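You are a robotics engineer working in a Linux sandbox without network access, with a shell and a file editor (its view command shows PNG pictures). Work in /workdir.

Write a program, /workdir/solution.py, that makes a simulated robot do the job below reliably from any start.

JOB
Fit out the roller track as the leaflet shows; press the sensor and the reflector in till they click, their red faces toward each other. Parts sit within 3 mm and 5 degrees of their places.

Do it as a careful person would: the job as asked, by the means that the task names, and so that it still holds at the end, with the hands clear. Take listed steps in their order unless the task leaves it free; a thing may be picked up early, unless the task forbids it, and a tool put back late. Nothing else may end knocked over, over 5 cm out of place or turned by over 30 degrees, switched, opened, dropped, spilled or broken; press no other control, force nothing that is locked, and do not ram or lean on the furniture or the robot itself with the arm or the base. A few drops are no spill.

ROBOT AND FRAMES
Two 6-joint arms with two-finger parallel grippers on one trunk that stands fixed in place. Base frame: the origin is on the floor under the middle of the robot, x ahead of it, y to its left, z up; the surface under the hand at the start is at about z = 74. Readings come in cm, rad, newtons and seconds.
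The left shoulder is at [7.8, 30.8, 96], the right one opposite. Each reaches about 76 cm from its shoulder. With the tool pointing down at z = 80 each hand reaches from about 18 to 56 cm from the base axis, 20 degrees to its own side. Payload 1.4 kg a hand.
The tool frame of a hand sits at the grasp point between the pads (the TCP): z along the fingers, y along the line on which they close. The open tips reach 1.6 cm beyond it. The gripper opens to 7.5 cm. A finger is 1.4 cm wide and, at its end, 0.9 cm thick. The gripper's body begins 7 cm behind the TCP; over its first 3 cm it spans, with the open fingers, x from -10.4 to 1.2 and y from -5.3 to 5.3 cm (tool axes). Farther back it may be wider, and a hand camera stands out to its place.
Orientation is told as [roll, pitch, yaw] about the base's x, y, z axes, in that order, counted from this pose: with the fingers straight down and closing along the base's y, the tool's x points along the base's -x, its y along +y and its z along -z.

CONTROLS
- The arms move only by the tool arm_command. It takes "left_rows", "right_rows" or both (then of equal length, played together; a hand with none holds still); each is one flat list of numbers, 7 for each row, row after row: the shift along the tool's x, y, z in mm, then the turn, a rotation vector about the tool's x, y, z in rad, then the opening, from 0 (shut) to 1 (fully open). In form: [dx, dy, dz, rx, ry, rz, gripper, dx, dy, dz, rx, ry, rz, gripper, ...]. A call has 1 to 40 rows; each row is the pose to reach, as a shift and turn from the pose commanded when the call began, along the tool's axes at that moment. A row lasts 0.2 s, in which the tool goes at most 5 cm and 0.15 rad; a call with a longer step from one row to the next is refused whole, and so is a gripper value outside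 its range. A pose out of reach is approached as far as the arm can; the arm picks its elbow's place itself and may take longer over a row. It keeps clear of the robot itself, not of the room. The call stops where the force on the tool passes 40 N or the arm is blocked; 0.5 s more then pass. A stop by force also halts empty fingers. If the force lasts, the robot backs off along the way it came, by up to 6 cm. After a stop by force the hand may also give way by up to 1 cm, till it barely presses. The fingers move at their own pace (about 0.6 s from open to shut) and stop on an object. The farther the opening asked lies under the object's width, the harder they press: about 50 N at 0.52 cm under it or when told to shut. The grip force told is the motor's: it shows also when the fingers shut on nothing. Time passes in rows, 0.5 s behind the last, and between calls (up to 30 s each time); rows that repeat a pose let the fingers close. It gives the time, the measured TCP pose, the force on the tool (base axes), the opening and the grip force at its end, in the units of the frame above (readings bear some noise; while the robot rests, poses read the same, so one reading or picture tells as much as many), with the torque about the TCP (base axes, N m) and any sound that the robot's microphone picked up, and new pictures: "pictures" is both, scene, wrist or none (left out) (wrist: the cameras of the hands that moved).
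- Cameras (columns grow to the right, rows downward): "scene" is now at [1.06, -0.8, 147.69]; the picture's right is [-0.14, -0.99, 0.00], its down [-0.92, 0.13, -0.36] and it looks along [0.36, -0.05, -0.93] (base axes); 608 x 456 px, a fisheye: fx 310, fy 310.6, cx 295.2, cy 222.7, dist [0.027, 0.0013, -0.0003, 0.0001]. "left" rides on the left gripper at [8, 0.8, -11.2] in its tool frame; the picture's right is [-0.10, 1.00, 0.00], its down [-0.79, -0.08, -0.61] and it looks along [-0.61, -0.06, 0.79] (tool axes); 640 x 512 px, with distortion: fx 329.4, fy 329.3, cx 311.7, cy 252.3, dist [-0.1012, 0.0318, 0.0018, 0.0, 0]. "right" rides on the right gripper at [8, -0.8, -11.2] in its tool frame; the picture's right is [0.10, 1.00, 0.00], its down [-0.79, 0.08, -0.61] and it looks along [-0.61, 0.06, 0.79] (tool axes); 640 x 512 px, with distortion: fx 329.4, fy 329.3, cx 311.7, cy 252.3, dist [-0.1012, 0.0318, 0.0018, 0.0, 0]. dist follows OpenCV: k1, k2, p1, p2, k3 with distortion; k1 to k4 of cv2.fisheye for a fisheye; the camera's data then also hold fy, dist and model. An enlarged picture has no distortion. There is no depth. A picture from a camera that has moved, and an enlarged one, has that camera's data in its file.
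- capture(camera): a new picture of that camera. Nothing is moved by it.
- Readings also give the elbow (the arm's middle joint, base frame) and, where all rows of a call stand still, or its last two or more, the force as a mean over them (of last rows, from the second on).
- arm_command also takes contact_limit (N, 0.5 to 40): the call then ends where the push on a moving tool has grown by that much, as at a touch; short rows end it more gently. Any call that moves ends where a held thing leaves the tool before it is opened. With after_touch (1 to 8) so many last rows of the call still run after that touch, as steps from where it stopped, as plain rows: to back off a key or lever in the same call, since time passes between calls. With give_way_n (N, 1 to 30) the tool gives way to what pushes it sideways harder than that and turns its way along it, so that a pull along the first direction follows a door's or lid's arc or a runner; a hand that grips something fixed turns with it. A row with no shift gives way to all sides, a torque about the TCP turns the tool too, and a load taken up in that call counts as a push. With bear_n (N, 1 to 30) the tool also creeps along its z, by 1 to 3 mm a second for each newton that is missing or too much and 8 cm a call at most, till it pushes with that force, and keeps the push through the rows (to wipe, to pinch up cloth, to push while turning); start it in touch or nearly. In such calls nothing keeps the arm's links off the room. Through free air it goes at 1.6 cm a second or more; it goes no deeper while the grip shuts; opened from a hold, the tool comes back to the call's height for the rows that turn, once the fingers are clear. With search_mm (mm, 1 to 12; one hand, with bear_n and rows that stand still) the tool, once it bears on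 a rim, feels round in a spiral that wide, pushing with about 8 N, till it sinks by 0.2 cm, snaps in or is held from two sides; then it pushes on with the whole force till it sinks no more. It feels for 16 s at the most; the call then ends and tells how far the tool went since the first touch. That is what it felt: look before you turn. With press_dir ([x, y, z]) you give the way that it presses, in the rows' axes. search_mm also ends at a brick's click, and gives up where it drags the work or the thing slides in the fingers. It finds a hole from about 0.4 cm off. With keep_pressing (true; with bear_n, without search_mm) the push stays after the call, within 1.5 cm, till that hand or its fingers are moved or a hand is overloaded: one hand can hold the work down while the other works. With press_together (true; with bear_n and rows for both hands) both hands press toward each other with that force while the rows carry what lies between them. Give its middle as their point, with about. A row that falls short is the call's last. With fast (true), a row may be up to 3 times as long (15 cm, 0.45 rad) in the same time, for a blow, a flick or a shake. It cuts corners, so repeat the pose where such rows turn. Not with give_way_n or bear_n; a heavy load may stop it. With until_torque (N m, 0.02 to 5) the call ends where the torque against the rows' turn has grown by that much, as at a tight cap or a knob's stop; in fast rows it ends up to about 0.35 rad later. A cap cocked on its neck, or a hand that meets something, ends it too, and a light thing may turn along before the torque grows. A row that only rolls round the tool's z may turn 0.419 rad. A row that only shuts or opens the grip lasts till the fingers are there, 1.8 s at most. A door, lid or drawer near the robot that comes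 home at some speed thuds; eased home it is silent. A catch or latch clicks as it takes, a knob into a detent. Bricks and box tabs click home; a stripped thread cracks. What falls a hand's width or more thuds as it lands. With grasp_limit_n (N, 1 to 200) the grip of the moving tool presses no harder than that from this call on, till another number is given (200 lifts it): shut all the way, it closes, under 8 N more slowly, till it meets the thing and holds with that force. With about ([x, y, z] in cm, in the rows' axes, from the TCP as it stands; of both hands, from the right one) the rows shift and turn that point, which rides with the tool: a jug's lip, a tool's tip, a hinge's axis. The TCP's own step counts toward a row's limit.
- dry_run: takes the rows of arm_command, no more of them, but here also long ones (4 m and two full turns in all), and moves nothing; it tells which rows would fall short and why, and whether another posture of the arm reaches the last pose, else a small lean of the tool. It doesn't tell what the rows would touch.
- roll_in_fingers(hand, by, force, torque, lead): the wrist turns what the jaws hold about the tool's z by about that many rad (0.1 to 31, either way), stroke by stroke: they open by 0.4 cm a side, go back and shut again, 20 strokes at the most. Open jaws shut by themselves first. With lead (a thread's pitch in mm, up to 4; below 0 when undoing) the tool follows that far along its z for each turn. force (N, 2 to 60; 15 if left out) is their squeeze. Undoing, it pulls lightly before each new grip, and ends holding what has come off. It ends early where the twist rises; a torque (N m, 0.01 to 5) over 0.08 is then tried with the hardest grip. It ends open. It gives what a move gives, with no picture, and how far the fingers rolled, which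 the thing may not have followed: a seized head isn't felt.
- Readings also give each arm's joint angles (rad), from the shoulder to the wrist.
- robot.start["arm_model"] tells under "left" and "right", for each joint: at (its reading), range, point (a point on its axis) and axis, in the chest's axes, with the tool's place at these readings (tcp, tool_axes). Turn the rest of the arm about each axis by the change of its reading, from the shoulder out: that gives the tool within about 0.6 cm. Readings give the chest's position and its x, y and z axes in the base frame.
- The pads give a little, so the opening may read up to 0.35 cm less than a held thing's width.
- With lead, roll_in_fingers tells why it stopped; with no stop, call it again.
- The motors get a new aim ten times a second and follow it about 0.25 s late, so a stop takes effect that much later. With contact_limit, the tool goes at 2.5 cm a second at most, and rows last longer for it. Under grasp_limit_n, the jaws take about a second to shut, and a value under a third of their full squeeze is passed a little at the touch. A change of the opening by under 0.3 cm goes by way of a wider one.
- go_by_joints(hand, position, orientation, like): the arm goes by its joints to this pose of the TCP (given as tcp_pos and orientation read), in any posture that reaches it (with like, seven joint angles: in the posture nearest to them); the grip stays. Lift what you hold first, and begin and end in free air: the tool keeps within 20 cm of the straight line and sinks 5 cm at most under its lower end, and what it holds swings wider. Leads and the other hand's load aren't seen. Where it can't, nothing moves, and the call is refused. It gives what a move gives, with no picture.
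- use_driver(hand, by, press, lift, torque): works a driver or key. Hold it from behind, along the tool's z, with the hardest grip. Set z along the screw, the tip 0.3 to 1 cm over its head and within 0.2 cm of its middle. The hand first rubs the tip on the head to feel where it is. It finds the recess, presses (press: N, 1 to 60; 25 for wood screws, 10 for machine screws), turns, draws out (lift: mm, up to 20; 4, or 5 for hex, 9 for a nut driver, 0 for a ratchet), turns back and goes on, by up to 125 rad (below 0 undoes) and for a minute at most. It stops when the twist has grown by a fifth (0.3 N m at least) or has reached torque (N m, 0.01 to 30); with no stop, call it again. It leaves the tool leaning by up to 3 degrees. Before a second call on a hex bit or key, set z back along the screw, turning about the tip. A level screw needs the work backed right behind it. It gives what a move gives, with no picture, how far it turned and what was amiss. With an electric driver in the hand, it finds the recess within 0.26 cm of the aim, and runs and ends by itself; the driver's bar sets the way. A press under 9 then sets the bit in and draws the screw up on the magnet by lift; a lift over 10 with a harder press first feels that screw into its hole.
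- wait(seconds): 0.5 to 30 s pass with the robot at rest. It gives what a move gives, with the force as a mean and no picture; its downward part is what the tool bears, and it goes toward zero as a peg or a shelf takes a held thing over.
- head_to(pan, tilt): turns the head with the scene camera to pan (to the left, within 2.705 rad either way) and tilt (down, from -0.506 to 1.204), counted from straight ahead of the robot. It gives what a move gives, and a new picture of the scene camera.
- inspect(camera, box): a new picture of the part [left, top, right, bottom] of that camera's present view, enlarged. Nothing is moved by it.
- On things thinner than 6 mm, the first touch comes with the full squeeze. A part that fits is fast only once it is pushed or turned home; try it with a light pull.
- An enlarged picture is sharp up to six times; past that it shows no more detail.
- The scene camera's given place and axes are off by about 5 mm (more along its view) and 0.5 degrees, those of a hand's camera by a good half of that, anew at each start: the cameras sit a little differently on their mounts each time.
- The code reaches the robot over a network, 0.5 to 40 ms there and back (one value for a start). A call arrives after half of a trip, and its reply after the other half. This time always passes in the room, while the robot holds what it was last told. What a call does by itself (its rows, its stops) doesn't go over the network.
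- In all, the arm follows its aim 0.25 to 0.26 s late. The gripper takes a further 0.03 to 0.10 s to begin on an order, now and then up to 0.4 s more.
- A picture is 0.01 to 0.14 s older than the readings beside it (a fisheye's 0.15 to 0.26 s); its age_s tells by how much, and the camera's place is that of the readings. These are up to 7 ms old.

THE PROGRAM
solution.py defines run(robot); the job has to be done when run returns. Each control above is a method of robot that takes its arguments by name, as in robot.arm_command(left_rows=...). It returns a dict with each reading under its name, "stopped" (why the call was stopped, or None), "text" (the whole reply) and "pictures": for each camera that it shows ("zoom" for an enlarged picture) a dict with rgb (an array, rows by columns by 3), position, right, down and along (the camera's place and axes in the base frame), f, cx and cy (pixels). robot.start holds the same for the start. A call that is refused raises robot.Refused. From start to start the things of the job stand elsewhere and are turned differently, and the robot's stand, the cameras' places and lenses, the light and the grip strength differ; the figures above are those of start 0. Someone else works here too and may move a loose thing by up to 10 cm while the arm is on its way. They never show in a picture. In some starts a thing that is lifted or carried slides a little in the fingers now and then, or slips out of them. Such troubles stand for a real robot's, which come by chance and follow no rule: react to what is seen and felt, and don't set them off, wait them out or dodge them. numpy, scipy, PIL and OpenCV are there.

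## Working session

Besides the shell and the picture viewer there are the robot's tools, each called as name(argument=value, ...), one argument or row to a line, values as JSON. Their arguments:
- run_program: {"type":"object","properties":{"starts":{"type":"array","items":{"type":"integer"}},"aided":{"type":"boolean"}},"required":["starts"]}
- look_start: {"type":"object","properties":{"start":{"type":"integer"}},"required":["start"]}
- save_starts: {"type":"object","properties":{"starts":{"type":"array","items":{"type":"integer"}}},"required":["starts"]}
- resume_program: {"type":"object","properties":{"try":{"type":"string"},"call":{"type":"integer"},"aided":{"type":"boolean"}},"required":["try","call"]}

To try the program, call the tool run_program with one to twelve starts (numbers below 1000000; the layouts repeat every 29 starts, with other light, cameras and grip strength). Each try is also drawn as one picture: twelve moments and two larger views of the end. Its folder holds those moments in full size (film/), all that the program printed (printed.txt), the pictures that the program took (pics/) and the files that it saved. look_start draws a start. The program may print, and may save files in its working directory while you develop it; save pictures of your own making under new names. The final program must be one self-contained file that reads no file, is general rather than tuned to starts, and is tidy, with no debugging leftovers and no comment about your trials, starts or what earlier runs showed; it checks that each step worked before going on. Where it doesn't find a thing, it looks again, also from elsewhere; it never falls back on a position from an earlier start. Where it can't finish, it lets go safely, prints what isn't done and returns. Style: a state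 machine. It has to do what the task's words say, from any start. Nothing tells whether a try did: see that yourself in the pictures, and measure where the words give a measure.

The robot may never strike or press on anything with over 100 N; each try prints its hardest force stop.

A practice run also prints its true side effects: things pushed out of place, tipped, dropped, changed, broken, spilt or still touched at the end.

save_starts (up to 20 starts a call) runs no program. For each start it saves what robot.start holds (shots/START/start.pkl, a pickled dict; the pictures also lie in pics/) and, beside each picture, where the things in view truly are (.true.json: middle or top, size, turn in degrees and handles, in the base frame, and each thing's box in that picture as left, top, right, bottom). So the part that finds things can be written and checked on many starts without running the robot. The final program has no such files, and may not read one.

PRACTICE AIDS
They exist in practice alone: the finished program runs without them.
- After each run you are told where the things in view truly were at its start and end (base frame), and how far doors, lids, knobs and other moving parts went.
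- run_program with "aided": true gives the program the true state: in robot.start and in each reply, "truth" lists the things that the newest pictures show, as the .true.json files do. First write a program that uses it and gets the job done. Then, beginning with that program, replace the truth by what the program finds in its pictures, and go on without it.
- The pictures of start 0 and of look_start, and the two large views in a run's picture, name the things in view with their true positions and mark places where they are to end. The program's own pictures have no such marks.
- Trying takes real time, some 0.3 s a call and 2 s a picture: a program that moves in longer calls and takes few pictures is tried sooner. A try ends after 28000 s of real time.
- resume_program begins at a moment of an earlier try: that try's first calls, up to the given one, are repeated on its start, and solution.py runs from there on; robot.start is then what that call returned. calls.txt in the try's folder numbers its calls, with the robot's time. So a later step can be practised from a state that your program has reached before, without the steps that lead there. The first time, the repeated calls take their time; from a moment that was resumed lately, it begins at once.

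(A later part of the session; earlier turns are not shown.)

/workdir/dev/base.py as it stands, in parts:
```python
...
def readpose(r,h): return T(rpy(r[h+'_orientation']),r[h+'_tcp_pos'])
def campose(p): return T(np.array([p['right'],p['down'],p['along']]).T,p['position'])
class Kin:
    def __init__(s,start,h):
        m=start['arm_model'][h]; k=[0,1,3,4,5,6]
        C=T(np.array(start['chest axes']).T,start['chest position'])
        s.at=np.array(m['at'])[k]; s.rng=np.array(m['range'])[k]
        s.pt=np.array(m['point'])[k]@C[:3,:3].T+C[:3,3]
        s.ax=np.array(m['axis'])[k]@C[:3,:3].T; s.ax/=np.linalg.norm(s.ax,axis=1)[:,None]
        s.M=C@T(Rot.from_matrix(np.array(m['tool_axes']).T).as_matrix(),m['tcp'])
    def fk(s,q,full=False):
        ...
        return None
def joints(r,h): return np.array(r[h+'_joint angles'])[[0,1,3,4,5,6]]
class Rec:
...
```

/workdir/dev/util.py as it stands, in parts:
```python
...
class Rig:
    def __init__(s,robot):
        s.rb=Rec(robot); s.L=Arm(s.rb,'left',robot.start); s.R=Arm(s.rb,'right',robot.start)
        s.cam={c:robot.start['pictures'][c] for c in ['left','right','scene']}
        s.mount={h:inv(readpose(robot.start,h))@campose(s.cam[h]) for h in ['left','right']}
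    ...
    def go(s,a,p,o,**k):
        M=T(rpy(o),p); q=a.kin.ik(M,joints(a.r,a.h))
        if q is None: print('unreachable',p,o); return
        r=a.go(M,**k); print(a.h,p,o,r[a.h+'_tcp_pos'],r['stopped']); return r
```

```bash
mkdir -p /workdir/src && cd /workdir && cat > src/10_geometry.py <<'E'
"""Fits out the roller track: rollers, side guides, end stop, sensor and reflector.

The head camera finds the track and the loose parts. The track then serves as the world frame
(origin under its middle, on the bench; x across it, y along it, z up) and as the target on which
the arms are calibrated. Every part is measured again by the hand's camera before it is gripped,
while it is held over its place, and after it has been let go. Lengths are in cm, angles in rad.
"""
import functools
import itertools

import cv2
import numpy as np
from scipy.spatial import ConvexHull
from scipy.spatial.transform import Rotation

# ---------------------------------------------------------------------------------- geometry

DEG = np.pi / 180
X, Y, Z = np.eye(3)
TOOL_DOWN = np.diag([-1.0, 1.0, -1.0])


def turn(vector):
    """Rotation matrix (or matrices) of a rotation vector."""
    return Rotation.from_rotvec(vector).as_matrix()


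def turn_vector(matrix):
    return Rotation.from_matrix(matrix).as_rotvec()


def pose(at=(0, 0, 0), axes=np.eye(3)):
    """4 x 4 pose (or poses) from a position and a rotation matrix."""
    at, axes = np.asarray(at, float), np.asarray(axes, float)
    out = np.zeros(np.broadcast_shapes(at.shape[:-1], axes.shape[:-2]) + (4, 4))
    out[..., :3, :3], out[..., :3, 3], out[..., 3, 3] = axes, at, 1
    return out


def inverse(frame):
    return np.linalg.inv(frame)


def place(frame, points):
    """Points given in a frame (or in each of several), in the parent's coordinates."""
    return np.asarray(points) @ np.swapaxes(frame[..., :3, :3], -1, -2) + frame[..., None, :3, 3]


def local(frame, point):
    return (point - frame[:3, 3]) @ frame[:3, :3]


def raised(frame, height):
    return pose(np.multiply.outer(height, Z)) @ frame


def nudged(frame, step):
    """The frame shifted by step[:3] and turned about its own origin by step[3:] (world axes)."""
    return pose(frame[..., :3, 3] + step[..., :3], turn(step[..., 3:]) @ frame[..., :3, :3])


def gap(goal, frame):
    """The step that nudges the frame onto the goal."""
    spin = turn_vector(goal[..., :3, :3] @ np.swapaxes(frame[..., :3, :3], -1, -2))
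    return np.concatenate([goal[..., :3, 3] - frame[..., :3, 3], spin], -1)


def spread(shift, degrees, axes=np.eye(3)):
    """Covariance of a pose, from standard deviations along and about the given axes."""
    root = np.kron(np.eye(2), axes) * np.r_[np.ones(3) * shift, np.ones(3) * degrees * DEG]
    return root @ root.T


def levered(covariance, arm):
    """The covariance of a rigid body's pose, told for a point that lies `arm` farther on."""
    lever = np.eye(6)
    lever[:3, 3:] = np.cross(np.eye(3), arm).T
    return lever @ covariance @ lever.T


def unit(vector):
    return vector / (np.linalg.norm(vector, axis=-1, keepdims=True) + 1e-12)


def span(low, high, step):
    """Evenly spaced values from low to high, both included, at most `step` apart."""
    return np.linspace(low, high, int(np.ceil(abs(high - low) / step - 1e-9)) + 1)


def lattice(xs, ys, zs):
    return np.stack(np.meshgrid(xs, ys, zs, indexing="ij"), -1).reshape(-1, 3).astype(float)


E
cat > src/20_shapes.py <<'E'
# ------------------------------------------------------------------------------------ shapes


class Solid:
    """A convex body with a paint."""

    def __init__(self, *corners, paint=None):
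        self.corners, self.paint = np.vstack(corners).astype(float), paint
        self.hull = ConvexHull(self.corners)
        distinct = np.unique(np.round(self.hull.equations, 5), axis=0, return_index=True)[1]
        self.normals, self.offsets = self.hull.equations[distinct, :3], self.hull.equations[distinct, 3]

    def holds(self, points):
        return (points @ self.normals.T + self.offsets).max(-1) < 0

    def hides(self, eye, points):
        """Which of the points lie behind this body, seen from the eye."""
        start = self.normals @ eye + self.offsets + 0.03
        end = points @ self.normals.T + self.offsets + 0.03
        cross = start / np.where(np.abs(start - end) < 1e-9, 1e-9, start - end)
        enters = np.where((start > 0) & (end <= 0), cross, 0).max(1)
        leaves = np.where((start <= 0) & (end > 0), cross, 1).min(1)
        return (enters < leaves) & ~((start > 0) & (end > 0)).any(1)

    def edge_samples(self, step):
        """Rows of point, direction, the two faces' normals and weight, along all edges."""
        rows, planes = [], self.hull.equations[:, :3]
        for face, triangle in enumerate(self.hull.simplices):
            for corner, other in enumerate(self.hull.neighbors[face]):
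                if other > face and planes[face] @ planes[other] < 0.9999:
                    a, b = self.corners[np.delete(triangle, corner)]
                    length = np.linalg.norm(b - a)
                    count = max(1, round(length / step))
                    rest = np.r_[(b - a) / length, planes[face], planes[other], min(1, length / step)]
                    rows += [np.r_[a + (b - a) * (k + 0.5) / count, rest] for k in range(count)]
        return np.array(rows)

    def face_samples(self, step):
        """Rows of point and normal, spread evenly over the faces."""
        triangles = self.corners[self.hull.simplices]
        sides = triangles[:, 1:] - triangles[:, :1]
        areas = np.cumsum(np.linalg.norm(np.cross(sides[:, 0], sides[:, 1]), axis=1)) / 2
        count = int(areas[-1] / step**2) + 24
        face = np.searchsorted(areas, (np.arange(count) + 0.5) / count * areas[-1])
        mix = np.outer(np.arange(count) + 0.5, [0.754878, 0.569840]) % 1
        mix = np.where(mix.sum(1, keepdims=True) > 1, 1 - mix, mix)
        points = triangles[face, 0] + (mix[:, :, None] * sides[face]).sum(1)
        return np.c_[points, self.hull.equations[face, :3]]


class Shape:
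    """A union of solids, with samples of its edges and of its painted faces."""

    def __init__(self, solids, step=0.3, outline_only=False):
        self.solids = solids
        self.corners = np.vstack([solid.corners for solid in solids])
        edges, faces, paints = [], [np.zeros((0, 6))], []
        for solid in solids:
            rows = solid.edge_samples(step)
            point, left, right = rows[:, :3], rows[:, 6:9], rows[:, 9:12]
            a, b, c = (self.holds(point + 0.02 * way, solid) for way in (left - right, right - left, left + right))
            edges.append(rows[(~a & ~b & ~c) | ((a ^ b) & c)])
            if solid.paint:
                rows = solid.face_samples(1.5 * step)
                faces.append(rows[~self.holds(rows[:, :3] + 0.03 * rows[:, 3:], solid)])
                paints += [solid.paint] * len(faces[-1])
        edges, faces = np.vstack(edges), np.vstack(faces)
        self.points, self.directions, self.lefts, self.rights = (edges[:, k:k + 3] for k in (0, 3, 6, 9))
        self.weights = edges[:, 12]
        self.creases = ((self.lefts * self.rights).sum(1) < 0.85) & (not outline_only)
        self.spots, self.spot_normals, self.paints = faces[:, :3], faces[:, 3:], np.array(paints)

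    def holds(self, points, but=None):
        inside = np.zeros(len(points), bool)
        for solid in self.solids:
            if solid is not but:
                inside |= solid.holds(points)
        return inside

    def unhidden(self, eye, points, picked):
        index = np.nonzero(picked)[0]
        for solid in self.solids:
            index = index[~solid.hides(eye, points[index])]
        return index

    def edges_seen(self, eye):
        sight = unit(eye - self.points)
        a, b = (self.lefts * sight).sum(1), (self.rights * sight).sum(1)
        return self.unhidden(eye, self.points, ((a > 0) ^ (b > 0)) | ((a > 0.15) & (b > 0.15) & self.creases))

    def spots_seen(self, eye):
        return self.unhidden(eye, self.spots, (self.spot_normals * unit(eye - self.spots)).sum(1) > 0.3)


def box(x, y, z):
    """Corners of a box; each argument is a range, or half a length about zero."""
    return lattice(*[(-side, side) if np.isscalar(side) else side for side in (x, y, z)])


def ring(centre, radius, axis=2, count=16):
    angles = np.arange(count) * 2 * np.pi / count
    flat = np.c_[np.cos(angles), np.sin(angles), np.zeros(count)]
    return np.asarray(centre) + radius * np.roll(flat, axis + 1, axis=1)


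def rod(x_from, x_to, radius, paint, z=0.0, count=16):
    """A cylinder along x."""
    return Solid(*[ring((x, 0, z), radius, 0, count) for x in (x_from, x_to)], paint=paint)


RAIL_TOP = 5.5
NOTCHES = [13.3 - 4 * k for k in range(7)]
STOP_SLOT, SOCKET_Y, SOCKET_X, POST_TOP = -14.3, -10.7, 7.4, 6.2


def track_solids():
    solids = [Solid(box(8.77, 18.26, (0, 0.8)))]
    cuts = [(y, 0.36, 1.33) for y in NOTCHES] + [(STOP_SLOT, 0.455, 2.75)]
    highs, lows = [16.3] + [y - half for y, half, _ in cuts], [y + half for y, half, _ in cuts] + [-16.3]
    for side in (-1, 1):
        teeth = (side * 4.41, side * 5.24)
        solids.append(Solid(box((side * 5.24, side * 5.99), 16.3, (0.8, RAIL_TOP))))
        for low, high in zip(lows, highs):
            crown = (low + 0.18 * (low > -16), high - 0.18 * (high < 16))
            solids.append(Solid(box(teeth, (low, high), (0.8, 5.28)), box(teeth, crown, (5.4, RAIL_TOP))))
        solids += [Solid(box(teeth, (y - half, y + half), (0.8, RAIL_TOP - depth))) for y, half, depth in cuts]
        for y in (11.3, -8.7):
            levels = ((RAIL_TOP, 0.245), (6.48, 0.245), (6.68, 0.1))
            solids.append(Solid(*[ring((side * 5.2, y, z), radius) for z, radius in levels]))
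        solids += [Solid(*[ring((side * 7.6, y, z), 0.42) for z in (0.8, 1.17)]) for y in (-17.1, 17.1)]
    for x, (low, high), half_x, half_y in ((-SOCKET_X, (-8.49, -6.11), 0.55, 0.56), (SOCKET_X, (6.29, 8.5), 0.28, 0.955)):
        hole, tall = (SOCKET_Y - half_y, SOCKET_Y + half_y), (0.8, POST_TOP)
        solids += [Solid(box((low, high), (SOCKET_Y + side * half_y, SOCKET_Y + side * 1.39), tall)) for side in (-1, 1)]
        solids += [Solid(box(wall, hole, tall)) for wall in ((low, x - half_x), (x + half_x, high))]
        solids.append(Solid(box((x - half_x, x + half_x), hole, (0.8, POST_TOP - 1.1))))
    return solids


TRACK = Shape(track_solids(), step=0.4)
TRACK_BULK = ([Solid(box((side * 4.41, side * 5.99), 16.3, (0, RAIL_TOP))) for side in (-1, 1)]
              + [Solid(box((side * 6.1, side * 8.5), (SOCKET_Y - 1.39, SOCKET_Y + 1.39), (0, POST_TOP))) for side in (-1, 1)])


def roller_shape(paint):
    return Shape([rod(-4.0, 4.0, 1.08, paint, count=28), rod(-4.15, 4.15, 0.98, "black", count=20), rod(-5.1, 5.1, 0.3, None)])


def guide_shape():
    body = Solid(box(0.8, 13.15, 0.9), box(0.4, 14.0, 0.9), paint="yellow")
    holes = [Solid(*[ring((0, y, z), 0.29, count=12) for z in (-0.91, 0.91)], paint="dark") for y in (-10, 10)]
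    return Shape([body] + holes, step=0.4)


def stop_shape():
    return Shape([Solid(box(5.1, 0.4, 2.7), box(4.8, 0.4, 3.0), paint="orange")])


def sensor_shape():
    return Shape([Solid(box(0.99, 0.96, (0, 3.25)), paint="blue"),
                  Solid(box((0.38, 1.03), 0.67, (1.0, 3.28)), paint="red"),
                  Solid(box(0.5, 0.5, (-1.05, 0)), paint="dark"),
                  rod(-1.78, -0.9, 0.4, None, z=1.05)], step=0.2)


def reflector_shape():
    return Shape([Solid(box(0.5, 1.48, (0, 3.85)), paint="white"),
                  Solid(box((-0.55, -0.4), 1.2, (0.8, 3.65)), paint="red"),
                  Solid(box(0.25, 0.9, (-1.0, 0)), paint="dark")], step=0.2)


# The gripper in its tool frame. A finger is given with its inner face at y = 0.
FINGER_SECTIONS = [box((-0.52, 0.68), (0.0, 0.27), (1.6, 1.6)), box((-2.63, 0.66), (0.03, 0.75), (-1.02, -1.02)),
                   box((-5.42, 0.70), (0.33, 1.94), (-4.0, -4.0)), box((-9.5, 0.7), (0.3, 2.4), (-5.3, -7.0))]
PALM = Solid(box((-10.0, 0.9), 4.6, (-9.0, -6.8)), box((-7.5, -1.3), 3.1, (-14.0, -9.0)))


def finger_solids(width, sections=4):
    pieces = list(zip(FINGER_SECTIONS, FINGER_SECTIONS[1:sections]))
    return [Solid(*[(end + Y * width / 2) * (1, side, 1) for end in piece]) for side in (-1, 1) for piece in pieces]


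E
cat > src/30_vision.py <<'E'
# ------------------------------------------------------------------------------------ vision


def camera_pose(picture):
    axes = np.array([picture["right"], picture["down"], picture["along"]]).T
    return pose(picture["position"], Rotation.from_matrix(axes).as_matrix())


def lens(picture, rays):
    """Pixels of the camera's own, distorted picture for rays in its axes."""
    x, y = rays[..., 0] / rays[..., 2], rays[..., 1] / rays[..., 2]
    k, square = picture.get("dist"), x * x + y * y
    if picture.get("model") == "fisheye":
        radius = np.sqrt(square) + 1e-12
        angle = np.arctan(radius)
        scale = angle * np.polyval([k[3], k[2], k[1], k[0], 1], angle**2) / radius
        x, y = x * scale, y * scale
    elif k is not None:
        scale = np.polyval([k[4], k[1], k[0], 1], square)
        x, y = (x * scale + 2 * k[2] * x * y + k[3] * (square + 2 * x * x),
                y * scale + 2 * k[3] * x * y + k[2] * (square + 2 * y * y))
    return np.stack([picture["f"] * x + picture["cx"], picture.get("fy", picture["f"]) * y + picture["cy"]], -1)


def sample(image, pixels, how=cv2.INTER_LINEAR, outside=0.0):
    """The image's values at an array of pixels."""
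    flat = pixels.reshape(-1, 2).astype(np.float32)
    padded = np.pad(flat, ((0, -len(flat) % 256 + 256), (0, 0))).reshape(-1, 256, 2)
    values = cv2.remap(image, padded, None, how, borderValue=(outside,) * 4)
    return values.reshape((-1,) + image.shape[2:])[:len(flat)].reshape(pixels.shape[:-1] + image.shape[2:])


def ramp(values, zero, one):
    return np.clip((values - zero) / (one - zero), 0, 1)


class View:
    """A picture with its lens distortion removed, the camera's pose, and what blocks its sight."""

    def __init__(self, picture, camera):
        border = 0 if picture.get("dist") is None else 24
        rows, columns = picture["rgb"].shape[:2]
        self.camera, self.f = camera, float(picture["f"])
        self.centre = np.array([picture["cx"], picture["cy"]]) + border
        self.size = (rows + 2 * border, columns + 2 * border)
        source = lens(picture, self.rays(0, self.size[0], 0, self.size[1])).astype(np.float32)
        self.rgb = cv2.remap(picture["rgb"], source, None, cv2.INTER_CUBIC, borderMode=cv2.BORDER_REPLICATE)
        self.tones = cv2.GaussianBlur(16 * np.sqrt(self.rgb.astype(np.float32) + 8), (0, 0), 0.6)
        self.void = np.where(((source < 3) | (source > (columns - 4, rows - 4))).any(-1), 9, 0).astype(np.float32)
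        self.nearness = self.void
        self.cache = {}

    def rays(self, top, bottom, left, right):
        u, v = np.meshgrid(np.arange(left, right) - self.centre[0], np.arange(top, bottom) - self.centre[1])
        return np.dstack([u / self.f, v / self.f, np.ones(u.shape)]).astype(np.float32)

    @property
    def eye(self):
        return self.camera[:3, 3]

    def project(self, points):
        """Pixels and depths of world points."""
        seen = local(self.camera, points)
        depth = np.maximum(seen[..., 2], 0.2)
        return seen[..., :2] / depth[..., None] * self.f + self.centre, depth

    def block(self, things):
        """Note what stands in the way: pairs of a pose and solids. Nearness is one over depth."""
        nearness = self.void.copy()
        for frame, solids in things:
            into = inverse(self.camera) @ frame
            for solid in solids:
                pixels, depth = self.project(place(frame, solid.corners))
                low, high = np.zeros(2), np.array(self.size[::-1])
                if depth.min() > 0.2:
                    low, high = np.maximum(low, pixels.min(0)), np.minimum(high, pixels.max(0) + 2)
                (left, top), (right, bottom) = low.astype(int), high.astype(int)
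                if left >= right or top >= bottom or depth.max() <= 0.2:
                    continue
                normals = solid.normals @ into[:3, :3].T
                heights = solid.offsets - normals @ into[:3, 3]
                slopes = self.rays(top, bottom, left, right) @ (-normals / (heights[:, None] + 1e-9)).T.astype(np.float32)
                front = slopes[..., heights > 0].min(-1, initial=9)
                back = slopes[..., heights <= 0].max(-1, initial=0)
                window = nearness[top:bottom, left:right]
                np.maximum(window, np.where(front > back, front, 0), out=window)
        self.nearness = cv2.dilate(nearness, np.ones((7, 7), np.uint8))
        return self

    def shows(self, points, slack=0.4):
        pixels, depth = self.project(points)
        return sample(self.nearness, pixels, cv2.INTER_NEAREST, 9) * np.maximum(depth - slack, 0.2) < 1

    def edge_normals(self, points, directions):
        pixels = self.project(points)[0]
        along = unit(self.project(points + 0.02 * directions)[0] - pixels)
        return pixels, along[..., ::-1] * (-1, 1)

    def edges_near(self, pixels, normals, reach):
        """Offset and contrast of the likeliest edge across each pixel, within `reach` pixels."""
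        steps = span(-reach - 1, reach + 1, 0.5)
        lines = pixels[:, None] + steps[:, None] * normals[:, None]
        along = normals[:, None, ::-1] * (1, -1)
        profile = sum(sample(self.tones, lines + k * along, cv2.INTER_CUBIC) for k in (-1.5, 0, 1.5)) / 3
        slope = np.sqrt(((profile[:, 2:] - profile[:, :-2]) ** 2).mean(-1))
        before, here, after = slope[:, :-2], slope[:, 1:-1], slope[:, 2:]
        steps = steps[2:-2]
        merit = ((here >= before) & (here > after)) * np.sqrt(here) * np.exp(-0.5 * (steps / (0.6 * reach)) ** 2)
        best = (np.arange(len(pixels)), merit.argmax(1))
        found = merit[best] > 0
        fine = 0.25 * (before - after)[best] / np.minimum((before - 2 * here + after)[best], -1e-6)
        return steps[best[1]] + np.where(found, fine, 0), here[best] * found

    def grain(self, blur):
        """Edge direction (as a doubled angle) times edge strength, blurred by so many pixels."""
        if "grain" not in self.cache:
            dx, dy = cv2.Sobel(self.tones, -1, 1, 0) / 8, cv2.Sobel(self.tones, -1, 0, 1) / 8
            doubled = np.dstack([(dx * dx - dy * dy).mean(-1), (2 * dx * dy).mean(-1)])
            self.cache["grain"] = doubled / ((dx * dx + dy * dy).mean(-1, keepdims=True) + 9)
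        return cv2.GaussianBlur(self.cache["grain"] * (self.void == 0)[..., None], (0, 0), blur)

    def paint(self, name):
        """How much each pixel looks like the paint, from 0 to 1."""
        if "hsv" not in self.cache:
            self.cache["hsv"] = cv2.split(cv2.cvtColor(cv2.blur(self.rgb, (2, 2)).astype(np.float32), cv2.COLOR_RGB2HSV))
        if name not in self.cache:
            hue, saturation, value = self.cache["hsv"]
            if name in HUES:
                middle, half = HUES[name]
                off = np.abs((hue - middle + 180) % 360 - 180)
                likeness = ramp(off, half + 6, half) * ramp(saturation, 0.35, 0.5) * ramp(value, 20, 35)
            elif name in ("black", "dark"):
                likeness = ramp(value, 85, 55) if name == "black" else ramp(value, 130, 85)
            elif name == "mat":
                likeness = ramp(np.abs(hue - 145), 55, 40) * ramp(saturation, 0.1, 0.18)
            else:
                likeness = ramp(saturation, 0.32, 0.22) * ramp(value, *((70, 100) if name == "white" else (35, 60)))
                likeness = likeness * (1 - self.paint("mat"))
            self.cache[name] = likeness.astype(np.float32)
        return self.cache[name]


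HUES = {"red": (0, 10), "orange": (13, 8), "yellow": (46, 10), "blue": (212, 14)}


class Fit:
    """A shape's pose as a view shows it."""

    def __init__(self, frame, covariance, edges=0.0, paint=0.0, share=0.0):
        self.pose, self.covariance = frame, covariance
        self.edges, self.paint, self.share = edges, paint, share

    @property
    def merit(self):
        return self.edges * self.paint


def fit(view, shape, start, covariance, reaches=(8, 5, 3, 2, 2), expected=None):
    """Draw a shape's edges onto those of the picture, with a prior about `expected`."""
    frame, prior = start, np.linalg.inv(covariance)
    expected = start if expected is None else expected
    firmness, eye, seen = prior, np.full(3, np.inf), None
    for reach in reaches:
        if np.linalg.norm(local(frame, view.eye) - eye) > 0.4:
            eye = local(frame, view.eye)
            seen = shape.edges_seen(eye)
        index = seen[view.shows(place(frame, shape.points[seen]))]
        if len(index) < 8:
            return Fit(start, covariance)
        pixels, normals = view.edge_normals(place(frame, shape.points[index]), shape.directions[index] @ frame[:3, :3].T)
        offsets, contrast = view.edges_near(pixels, normals, reach)
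        targets = pixels + offsets[:, None] * normals
        weights = shape.weights[index] * contrast**2 / (contrast**2 + 25)
        for _ in range(3):
            points = place(frame, shape.points[index])
            pixels, depth = view.project(points)
            misses = ((targets - pixels) * normals).sum(1)
            pull = np.c_[normals * view.f, -((pixels - view.centre) * normals).sum(1)] @ view.camera[:3, :3].T / depth[:, None]
            jacobian = np.c_[pull, np.cross(points - frame[:3, 3], pull)]
            robust = weights / (1 + (misses / (0.25 * reach)) ** 2) / (0.6 * reach) ** 2
            firmness = jacobian.T @ (robust[:, None] * jacobian) + prior
            frame = nudged(frame, np.linalg.solve(firmness, jacobian.T @ (robust * misses) + prior @ gap(expected, frame)))
    matched = (weights * np.exp(-0.5 * (misses / 0.8) ** 2)).sum()
    shown = shape.weights[index].sum()
    return Fit(frame, np.linalg.inv(firmness), matched / (shown + 6), paint_match(view, shape, frame), shown / shape.weights[seen].sum())


def paint_match(view, shape, frame):
    """How well the picture has the shape's colours where its faces would be."""
    if not len(shape.spots):
        return 1.0
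    index = shape.spots_seen(local(frame, view.eye))
    index = index[view.shows(place(frame, shape.spots[index]))]
    pixels = view.project(place(frame, shape.spots[index]))[0]
    match, total = 0.0, 1e-6
    for name in np.unique(shape.paints[index]):
        values = sample(view.paint(name), pixels[shape.paints[index] == name])
        weight = np.sqrt(len(values))
        match, total = match + weight * values.mean(), total + weight
    return match / total


def outline_scores(view, grain, shape, frames):
    """How well the picture's edges agree with the shape at each of some nearby poses."""
    middle = frames[len(frames) // 2]
    index = shape.edges_seen(local(middle, view.eye))
    ticks = np.cumsum(shape.weights[index])
    index = index[np.searchsorted(ticks, np.linspace(0.5, ticks[-1] - 0.5, int(min(48 + ticks[-1] / 6, ticks[-1]))))]
    normals = view.edge_normals(place(middle, shape.points[index]), shape.directions[index] @ middle[:3, :3].T)[1]
    doubled = np.c_[normals[:, 0] ** 2 - normals[:, 1] ** 2, 2 * normals[:, 0] * normals[:, 1]].astype(np.float32)
    seen = place((inverse(view.camera) @ frames).astype(np.float32), shape.points[index].astype(np.float32))
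    depth = np.maximum(seen[..., 2], 0.5)
    pixels = seen[..., :2] * (view.f / depth[..., None]) + view.centre.astype(np.float32)
    shown = sample(view.nearness, pixels, cv2.INTER_NEAREST, 9) * (depth - 0.4) < 1
    agreement = np.einsum("fpk,pk->fp", sample(grain, pixels, cv2.INTER_NEAREST), doubled)
    return (agreement * shown).sum(1) / (shown.sum(1) + 0.3 * len(index))


def best_apart(shape, frames, scores, count, distance):
    """The best of the poses, leaving out those that put the shape about where a better one does."""
    order = np.argsort(-scores)[:150 * count]
    size = np.abs(shape.corners).max(0)
    marks, chosen = place(frames[order], np.r_[np.diag(size), -np.diag(size)]), []
    while len(order) and len(chosen) < count:
        chosen.append(frames[order[0]])
        apart = np.linalg.norm(marks - marks[0], axis=2).max(1) > distance
        order, marks = order[apart], marks[apart]
    return chosen


def fit_widely(view, shape, expected, covariance, tries=3000, count=6):
    """Fit a shape whose pose may be too far off for its edges to be matched at once."""
    steps = np.random.default_rng(0).multivariate_normal(np.zeros(6), 1.3 * covariance, tries)
    frames = nudged(expected, steps)
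    frames[tries // 2] = expected
    scores = outline_scores(view, view.grain(3.5), shape, frames)
    starts = [expected] + best_apart(shape, frames, scores, count, 0.5)
    return max((fit(view, shape, start, covariance, (10, 7, 5, 3, 2, 2), expected) for start in starts), key=lambda found: found.merit)


E
cat > src/40_arm.py <<'E'
# -------------------------------------------------------------------------------------- arms

FULL_OPENING = 7.5
JOINTS = [0, 1, 3, 4, 5, 6]


class Chain:
    """Forward and inverse kinematics of one arm in the base frame, for many postures at once."""

    def __init__(self, start, side):
        model = start["arm_model"][side]
        chest = pose(start["chest position"], Rotation.from_matrix(np.transpose(start["chest axes"])).as_matrix())
        self.zero, self.limits = np.array(model["at"])[JOINTS], np.array(model["range"])[JOINTS].T
        self.points = place(chest, np.array(model["point"])[JOINTS])
        self.axes = unit(np.array(model["axis"])[JOINTS] @ chest[:3, :3].T)
        self.tool = chest @ pose(model["tcp"], Rotation.from_matrix(np.transpose(model["tool_axes"])).as_matrix())

    def solve_forward(self, joints):
        """The tool's pose and the Jacobian."""
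        link = np.broadcast_to(np.eye(4), joints.shape[:-1] + (4, 4))
        points, axes = [], []
        for k, (point, axis) in enumerate(zip(self.points, self.axes)):
            points.append(link[..., :3, :3] @ point + link[..., :3, 3])
            axes.append(link[..., :3, :3] @ axis)
            spin = turn(np.multiply.outer(joints[..., k] - self.zero[k], axis))
            link = link @ pose(point - spin @ point, spin)
        tool, points, axes = link @ self.tool, np.stack(points, -2), np.stack(axes, -2)
        return tool, np.swapaxes(np.concatenate([np.cross(axes, tool[..., None, :3, 3] - points), axes], -1), -1, -2)

    def forward(self, joints):
        return self.solve_forward(joints)[0]

    def backward(self, goals, seed):
        """Joint angles for the goals, and for each whether it is reached."""
        joints = np.broadcast_to(seed, goals.shape[:-2] + (6,)).copy()
        scale = np.array([1, 1, 1, 20, 20, 20])
        for _ in range(25):
            tools, jacobian = self.solve_forward(joints)
            miss, jacobian = gap(goals, tools) * scale, jacobian * scale[:, None]
            reached = np.abs(miss).max(-1) < 0.004
            if reached.all():
                break
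            across = np.swapaxes(jacobian, -1, -2)
            step = np.linalg.solve(across @ jacobian + 0.5 * np.eye(6), across @ miss[..., None])[..., 0]
            step *= np.minimum(1, 0.45 / (np.abs(step).max(-1, keepdims=True) + 1e-9))
            joints = np.clip(joints + step, self.limits[0] - 0.15, self.limits[1] + 0.15)
        return joints, reached


class Arm:
    """One arm with its gripper and camera, working in the world frame.

    The joints' readings are off by some degrees. These offsets, and the base's place, are
    learnt from pictures of the track.
    """

    ERROR_SPREAD = np.r_[np.array([1.0, 1.2, 1.5, 3.5, 2.0, 2.5]) * DEG, 0.7, 0.7, 0.3, np.full(3, 0.3 * DEG)]
    PLAY = spread(0.12, 0.3)

    def __init__(self, robot, side):
        self.robot, self.side, self.reply = robot, side, robot.start
        self.chain = Chain(robot.start, side)
        self.aim, self.opening = self.joints, FULL_OPENING
        self.mount = inverse(self.chain.forward(self.joints)) @ camera_pose(robot.start["pictures"][side])
        self.mount_spread = spread(0.3, 0.3)
        self.base, self.sightings = np.eye(4), []
        self.errors, self.error_spread = np.zeros(12), np.diag(self.ERROR_SPREAD**2)
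        outward = -1.0 if side == "left" else 1.0
        self.parked = np.array([1.6 * outward, 0.05, 1.7, 1.35, np.pi / 2, 0.0])

    def reading(self, name):
        return self.reply[f"{self.side}_{name}"]

    @property
    def joints(self):
        return np.array(self.reading("joint angles"))[JOINTS]

    @property
    def tool(self):
        return self.tool_at(self.joints)

    def tool_at(self, joints):
        return nudged(self.base, self.errors[6:]) @ self.chain.forward(joints + self.errors[:6])

    def sensitivity(self, joints):
        """How the tool's pose changes with the twelve errors."""
        tool, jacobian = self.chain.solve_forward(joints + self.errors[:6])
        carried = np.eye(6)
        carried[:3, 3:] = np.cross(np.eye(3), self.base[:3, :3] @ tool[:3, 3]).T
        return np.c_[np.kron(np.eye(2), self.base[:3, :3]) @ jacobian, carried]

    def doubt(self):
        """Covariance of the tool's present pose."""
        change = self.sensitivity(self.joints)
        return change @ self.error_spread @ change.T + self.PLAY

    def learn(self, tool, covariance):
        """Take in where the tool was seen to be at the present readings."""
        self.sightings.append((self.joints, tool, np.linalg.inv(covariance + self.PLAY)))
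        for _ in range(3):
            firmness, pull = np.diag(self.ERROR_SPREAD**-2), -self.errors / self.ERROR_SPREAD**2
            for joints, seen, weight in self.sightings:
                change, miss = self.sensitivity(joints), gap(seen, self.tool_at(joints))
                weight = weight / (1 + miss @ weight @ miss / 30)**0.5
                firmness, pull = firmness + change.T @ weight @ change, pull + change.T @ weight @ miss
            self.error_spread = np.linalg.inv(firmness)
            self.errors = self.errors + self.error_spread @ pull

    def solve(self, tools, seed=None):
        """Readings that put the tool at these poses, and how far (rad) they keep from any limit."""
        goals = inverse(nudged(self.base, self.errors[6:])) @ tools
        if seed is None:
            reach = goals[..., :2, 3] - self.chain.points[0, :2]
            heading = -np.arctan2(reach[..., 1], reach[..., 0])
            roll = (np.arctan2(-goals[..., 0, 1], goals[..., 1, 1]) + heading + np.pi) % (2 * np.pi) - np.pi
            seed = np.stack(np.broadcast_arrays(heading, 0.6, 1.5, 0.8, np.pi / 2, roll), -1)
        joints, reached = self.chain.backward(goals, seed)
        joints = joints - self.errors[:6]
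        room = np.minimum(joints - self.chain.limits[0], self.chain.limits[1] - joints)
        room[..., 2] -= 0.45
        return joints, np.where(reached, room.min(-1), -1.0)

    def play(self, path, **options):
        """Run through a list of postures, one a row. Tells whether the arm got through."""
        for first in range(0, len(path), 40):
            piece = np.asarray(path[first:first + 40])
            steps = inverse(self.chain.forward(self.aim)) @ self.chain.forward(piece)
            rows = np.c_[10 * steps[:, :3, 3], turn_vector(steps[:, :3, :3]), np.full(len(piece), self.opening / FULL_OPENING)]
            self.reply = self.robot.arm_command(**{f"{self.side}_rows": rows.ravel().tolist()}, **options)
            LOG.call(self, piece, options)  # DEV
            halted = bool(self.reply["stopped"]) or "out of reach" in self.reply["text"]
            self.aim = self.joints if halted or "bear_n" in options else piece[-1]
            if halted:
                return False
        return True

    def path(self, *postures, pace=1.0):
        """Rows through the postures, by the joints, easing in and out."""
        knots = np.array([self.aim, *postures])
        fine = np.vstack([np.linspace(a, b, 24, endpoint=False) for a, b in zip(knots, knots[1:])] + [knots[-1:]])
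        tools = self.chain.forward(fine)
        steps = gap(tools[1:], tools[:-1])
        effort = np.maximum(np.linalg.norm(steps[:, :3], axis=1) / 4.2, np.linalg.norm(steps[:, 3:], axis=1) / 0.125)
        effort = np.r_[0, np.cumsum(np.maximum(effort, np.abs(np.diff(fine, axis=0)).max(1) / 0.15) + 1e-9)] / pace
        count = int(effort[-1]) + 3
        speeds = np.minimum(1, (np.minimum(np.arange(count), np.arange(count)[::-1]) + 1) / 3)
        marks = np.cumsum(speeds) / speeds.sum() * effort[-1]
        return np.stack([np.interp(marks, effort, column) for column in fine.T], -1)

    def look(self):
        picture = self.robot.capture(camera=self.side)["pictures"][self.side]
        return View(picture, self.tool @ self.mount)

    def hand(self, tool):
        """The gripper, as something that blocks the sight."""
        return tool, finger_solids(self.reading("width")) + [PALM]


E
cat > build.py <<'E'
import glob,sys,re
final=len(sys.argv)>1 and sys.argv[1]=='final'
txt=''.join(open(f).read() for f in sorted(glob.glob('/workdir/src/[0-9]*.py')))
if final:
    txt=''.join(l for l in txt.splitlines(True) if not l.rstrip().endswith('# DEV')).rstrip()+'\n'
    open('/workdir/solution.py','w').write(txt)
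else:
    open('/workdir/dev/lib.py','w').write(txt+'\n'+open('/workdir/src/devlog.py').read())
    if len(sys.argv)>1: open('/workdir/solution.py','w').write('import sys; sys.path.insert(0,"/workdir/dev")\nfrom %s import run\n'%sys.argv[1])
E
cat > src/devlog.py <<'E'
class _Log:
    def call(s,*a): pass
LOG=_Log()
E
cat > dev/collect.py <<'E'
from lib import *
import pickle
def run(robot):
    D={'start':robot.start}
    try:
        arms=[Arm(robot,s) for s in('left','right')]
        for a in arms: print(a.play(a.path(a.parked)),a.reading('tcp_pos'),np.round(a.joints-a.parked,3))
        r=robot.head_to(pan=0.0,tilt=1.0); p=r['pictures']['scene']; D['head']=r; D['zooms']=[]
        t=[x for x in r['truth'] if x['name']=='end stop'] if isinstance(r['truth'],list) else r['truth']
        c=np.array(t[0]['centre'])+[-9.8,38.6,-3.6]; D['track']=c
        C=camera_pose(p)
        for x in(-6,14):
            for y in(-35,-11,13,37):
                uv=lens(p,local(C,c+box((x-12,x+12),(y-14,y+14),(0,2)))); lo,hi=uv.min(0),uv.max(0)
                z=robot.inspect(camera='scene',box=[int(max(0,lo[0])),int(lo[1]),int(min(607,hi[0])),int(hi[1])]); D['zooms'].append(z['pictures']['zoom']); print(lo,hi,z['text'])
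        uv=lens(p,local(C,c+box((14,30),22,(0,27))))
        lo,hi=uv.min(0),uv.max(0)
        D['leaflet']=robot.inspect(camera='scene',box=[int(max(0,lo[0])),int(lo[1]),int(min(607,hi[0])),int(hi[1])])['pictures']['zoom']
    finally: pickle.dump(D,open('D.pkl','wb'))
E
python build.py collect; cd dev; time python -c "import lib"
```

```text
real	0m1.745s
user	0m1.434s
sys	0m0.208s
```

run_program(
  starts=[0],
  aided=true,
)

```text
start 0: the program ran to its end; ended at 8 s after 12 calls; force stops 0; side effects: none; picture: runs/011_start0/film.png
truly, at the start (base frame, cm): steel roller middle [35.5, 14.8, 75.7], turned -90.0 degrees; steel roller middle [35.5, 35.0, 75.1], turned -111.0 degrees; brake roller middle [47.5, 32.6, 75.6], turned 32.0 degrees; steel roller middle [41.7, -4.2, 75.9], turned 169.0 degrees; steel roller middle [57.3, 14.8, 75.4], turned -73.0 degrees; brake roller middle [26.7, 8.7, 75.1], turned 4.0 degrees; steel roller middle [48.6, 16.1, 75.7], turned -11.0 degrees; side guide middle [43.8, -38.7, 74.9], turned 0.0 degrees; side guide middle [40.9, -43.8, 74.9], turned 0.0 degrees; end stop middle [49.7, -49.8, 77.6], turned -90.0 degrees; light sensor middle [38.0, -34.3, 76.1], turned -129.0 degrees; reflector middle [49.1, -32.8, 76.4], turned 150.0 degrees; pallet box middle [35.5, 45.6, 75.8], turned -90.0 degrees; pallet box middle [35.5, 50.8, 75.8], turned -90.0 degrees; pallet box middle [35.5, 56.0, 75.8], turned -90.0 degrees; pallet box middle [35.5, 61.2, 75.8], turned -90.0 degrees
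truly, at the end (base frame, cm): steel roller middle [35.5, 14.8, 75.7], turned -90.0 degrees; steel roller middle [35.5, 35.0, 75.1], turned -111.0 degrees; brake roller middle [47.5, 32.6, 75.6], turned 32.0 degrees; steel roller middle [41.7, -4.2, 75.9], turned 169.0 degrees; steel roller middle [57.3, 14.8, 75.4], turned -73.0 degrees; brake roller middle [26.7, 8.7, 75.1], turned 4.0 degrees; steel roller middle [48.6, 16.1, 75.7], turned -11.0 degrees; side guide middle [43.8, -38.7, 74.9], turned 0.0 degrees; side guide middle [40.9, -43.8, 74.9], turned 0.0 degrees; end stop middle [49.7, -49.8, 77.6], turned -90.0 degrees; light sensor middle [38.0, -34.3, 76.1], turned -129.0 degrees; reflector middle [49.1, -32.8, 76.4], turned 150.0 degrees; pallet box middle [35.5, 56.0, 75.8], turned -90.0 degrees; pallet box middle [35.5, 50.8, 75.8], turned -90.0 degrees; pallet box middle [35.5, 61.2, 75.8], turned -90.0 degrees; pallet box middle [35.5, 45.6, 75.8], turned -90.0 degrees
True [5.39, 55.06, 99.72] [ 0.007 -0.001  0.    -0.001  0.    -0.005]
True [5.33, -4.77, 99.67] [-0.005  0.008 -0.005 -0.001 -0.004  0.003]
[406.00571396 232.3248269 ] [509.99575891 317.08082385] 4.20 times; it has an f, cx and cy of its own
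[324.51437507 233.08596152] [437.08527075 321.59679622] 4.75 times; it has an f, cx and cy of its own
[229.98469092 233.50006047] [345.85923542 321.18679235] 5.02 times; it has an f, cx and cy of its own
[141.16339509 232.94731493] [253.21224704 321.22065426] 4.66 times; it has an f, cx and cy of its own
[394.09092445 179.47600111] [492.2294888  248.89184665] 4.87 times; it has an f, cx and cy of its own
[321.16590398 178.12984782] [423.5780261  249.92236123] 5.54 times; it has an f, cx and cy of its own
[236.72961675 178.24992442] [340.59838931 249.83067358] 5.75 times; it has an f, cx and cy of its own
[155.57832061 178.22615653] [258.01076466 249.8295699 ] 5.37 times; it has an f, cx and cy of its own
```

```bash
cd /workdir; python -c "
import pickle,numpy as np
np.set_printoptions(precision=3,suppress=True,linewidth=160)
s=pickle.load(open('shots/3/start.pkl','rb'))
for k in('at','range','axis'): print(k,np.array(s['arm_model']['right'][k]).T)
"
python - <<'E'
import re
f='/workdir/src/40_arm.py'; s=open(f).read()
s=s.replace('''        outward = -1.0 if side == "left" else 1.0
        self.parked = np.array([1.6 * outward, 0.05, 1.7, 1.35, np.pi / 2, 0.0])
''','')
s=s.replace('''    PLAY = spread(0.12, 0.3)
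''','''    PLAY = spread(0.12, 0.3)
    PARKED = np.array([-1.6, 0.05, 1.7, 1.35, np.pi / 2, 0.0])
''')
s=s.replace('''            heading = -np.arctan2(reach[..., 1], reach[..., 0])
            roll = (np.arctan2(-goals[..., 0, 1], goals[..., 1, 1]) + heading + np.pi) % (2 * np.pi) - np.pi
            seed = np.stack(np.broadcast_arrays(heading, 0.6, 1.5, 0.8, np.pi / 2, roll), -1)
''','''            heading = np.arctan2(reach[..., 1], reach[..., 0])
            roll = (np.arctan2(-goals[..., 0, 1], goals[..., 1, 1]) - heading + np.pi) % (2 * np.pi) - np.pi
            up = np.sign(self.chain.axes[:, 2])
            seed = np.stack(np.broadcast_arrays(heading * up[0], 0.6, 1.5, 0.8, np.pi / 2, roll * up[5]), -1)
''')
open(f,'w').write(s)
f='/workdir/dev/collect.py'; s=open(f).read(); s=s.replace('a.parked','a.PARKED').replace('; print(lo,hi,z[\'text\'])',''); open(f,'w').write(s)
E
python build.py collect
```

```text
at [-0.436  0.092  0.     1.723  1.323  1.583 -0.435]
range [[-2.583 -1.536  0.     0.035 -1.536  0.035 -2.059]
 [ 3.019  2.059  0.     3.054  1.536  3.107  2.059]]
axis [[ 0.     0.423  0.     0.423  0.423 -0.906 -0.001]
 [ 0.     0.906  0.     0.906  0.906  0.423 -0.013]
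 [ 1.     0.     0.     0.     0.    -0.004 -1.   ]]
```

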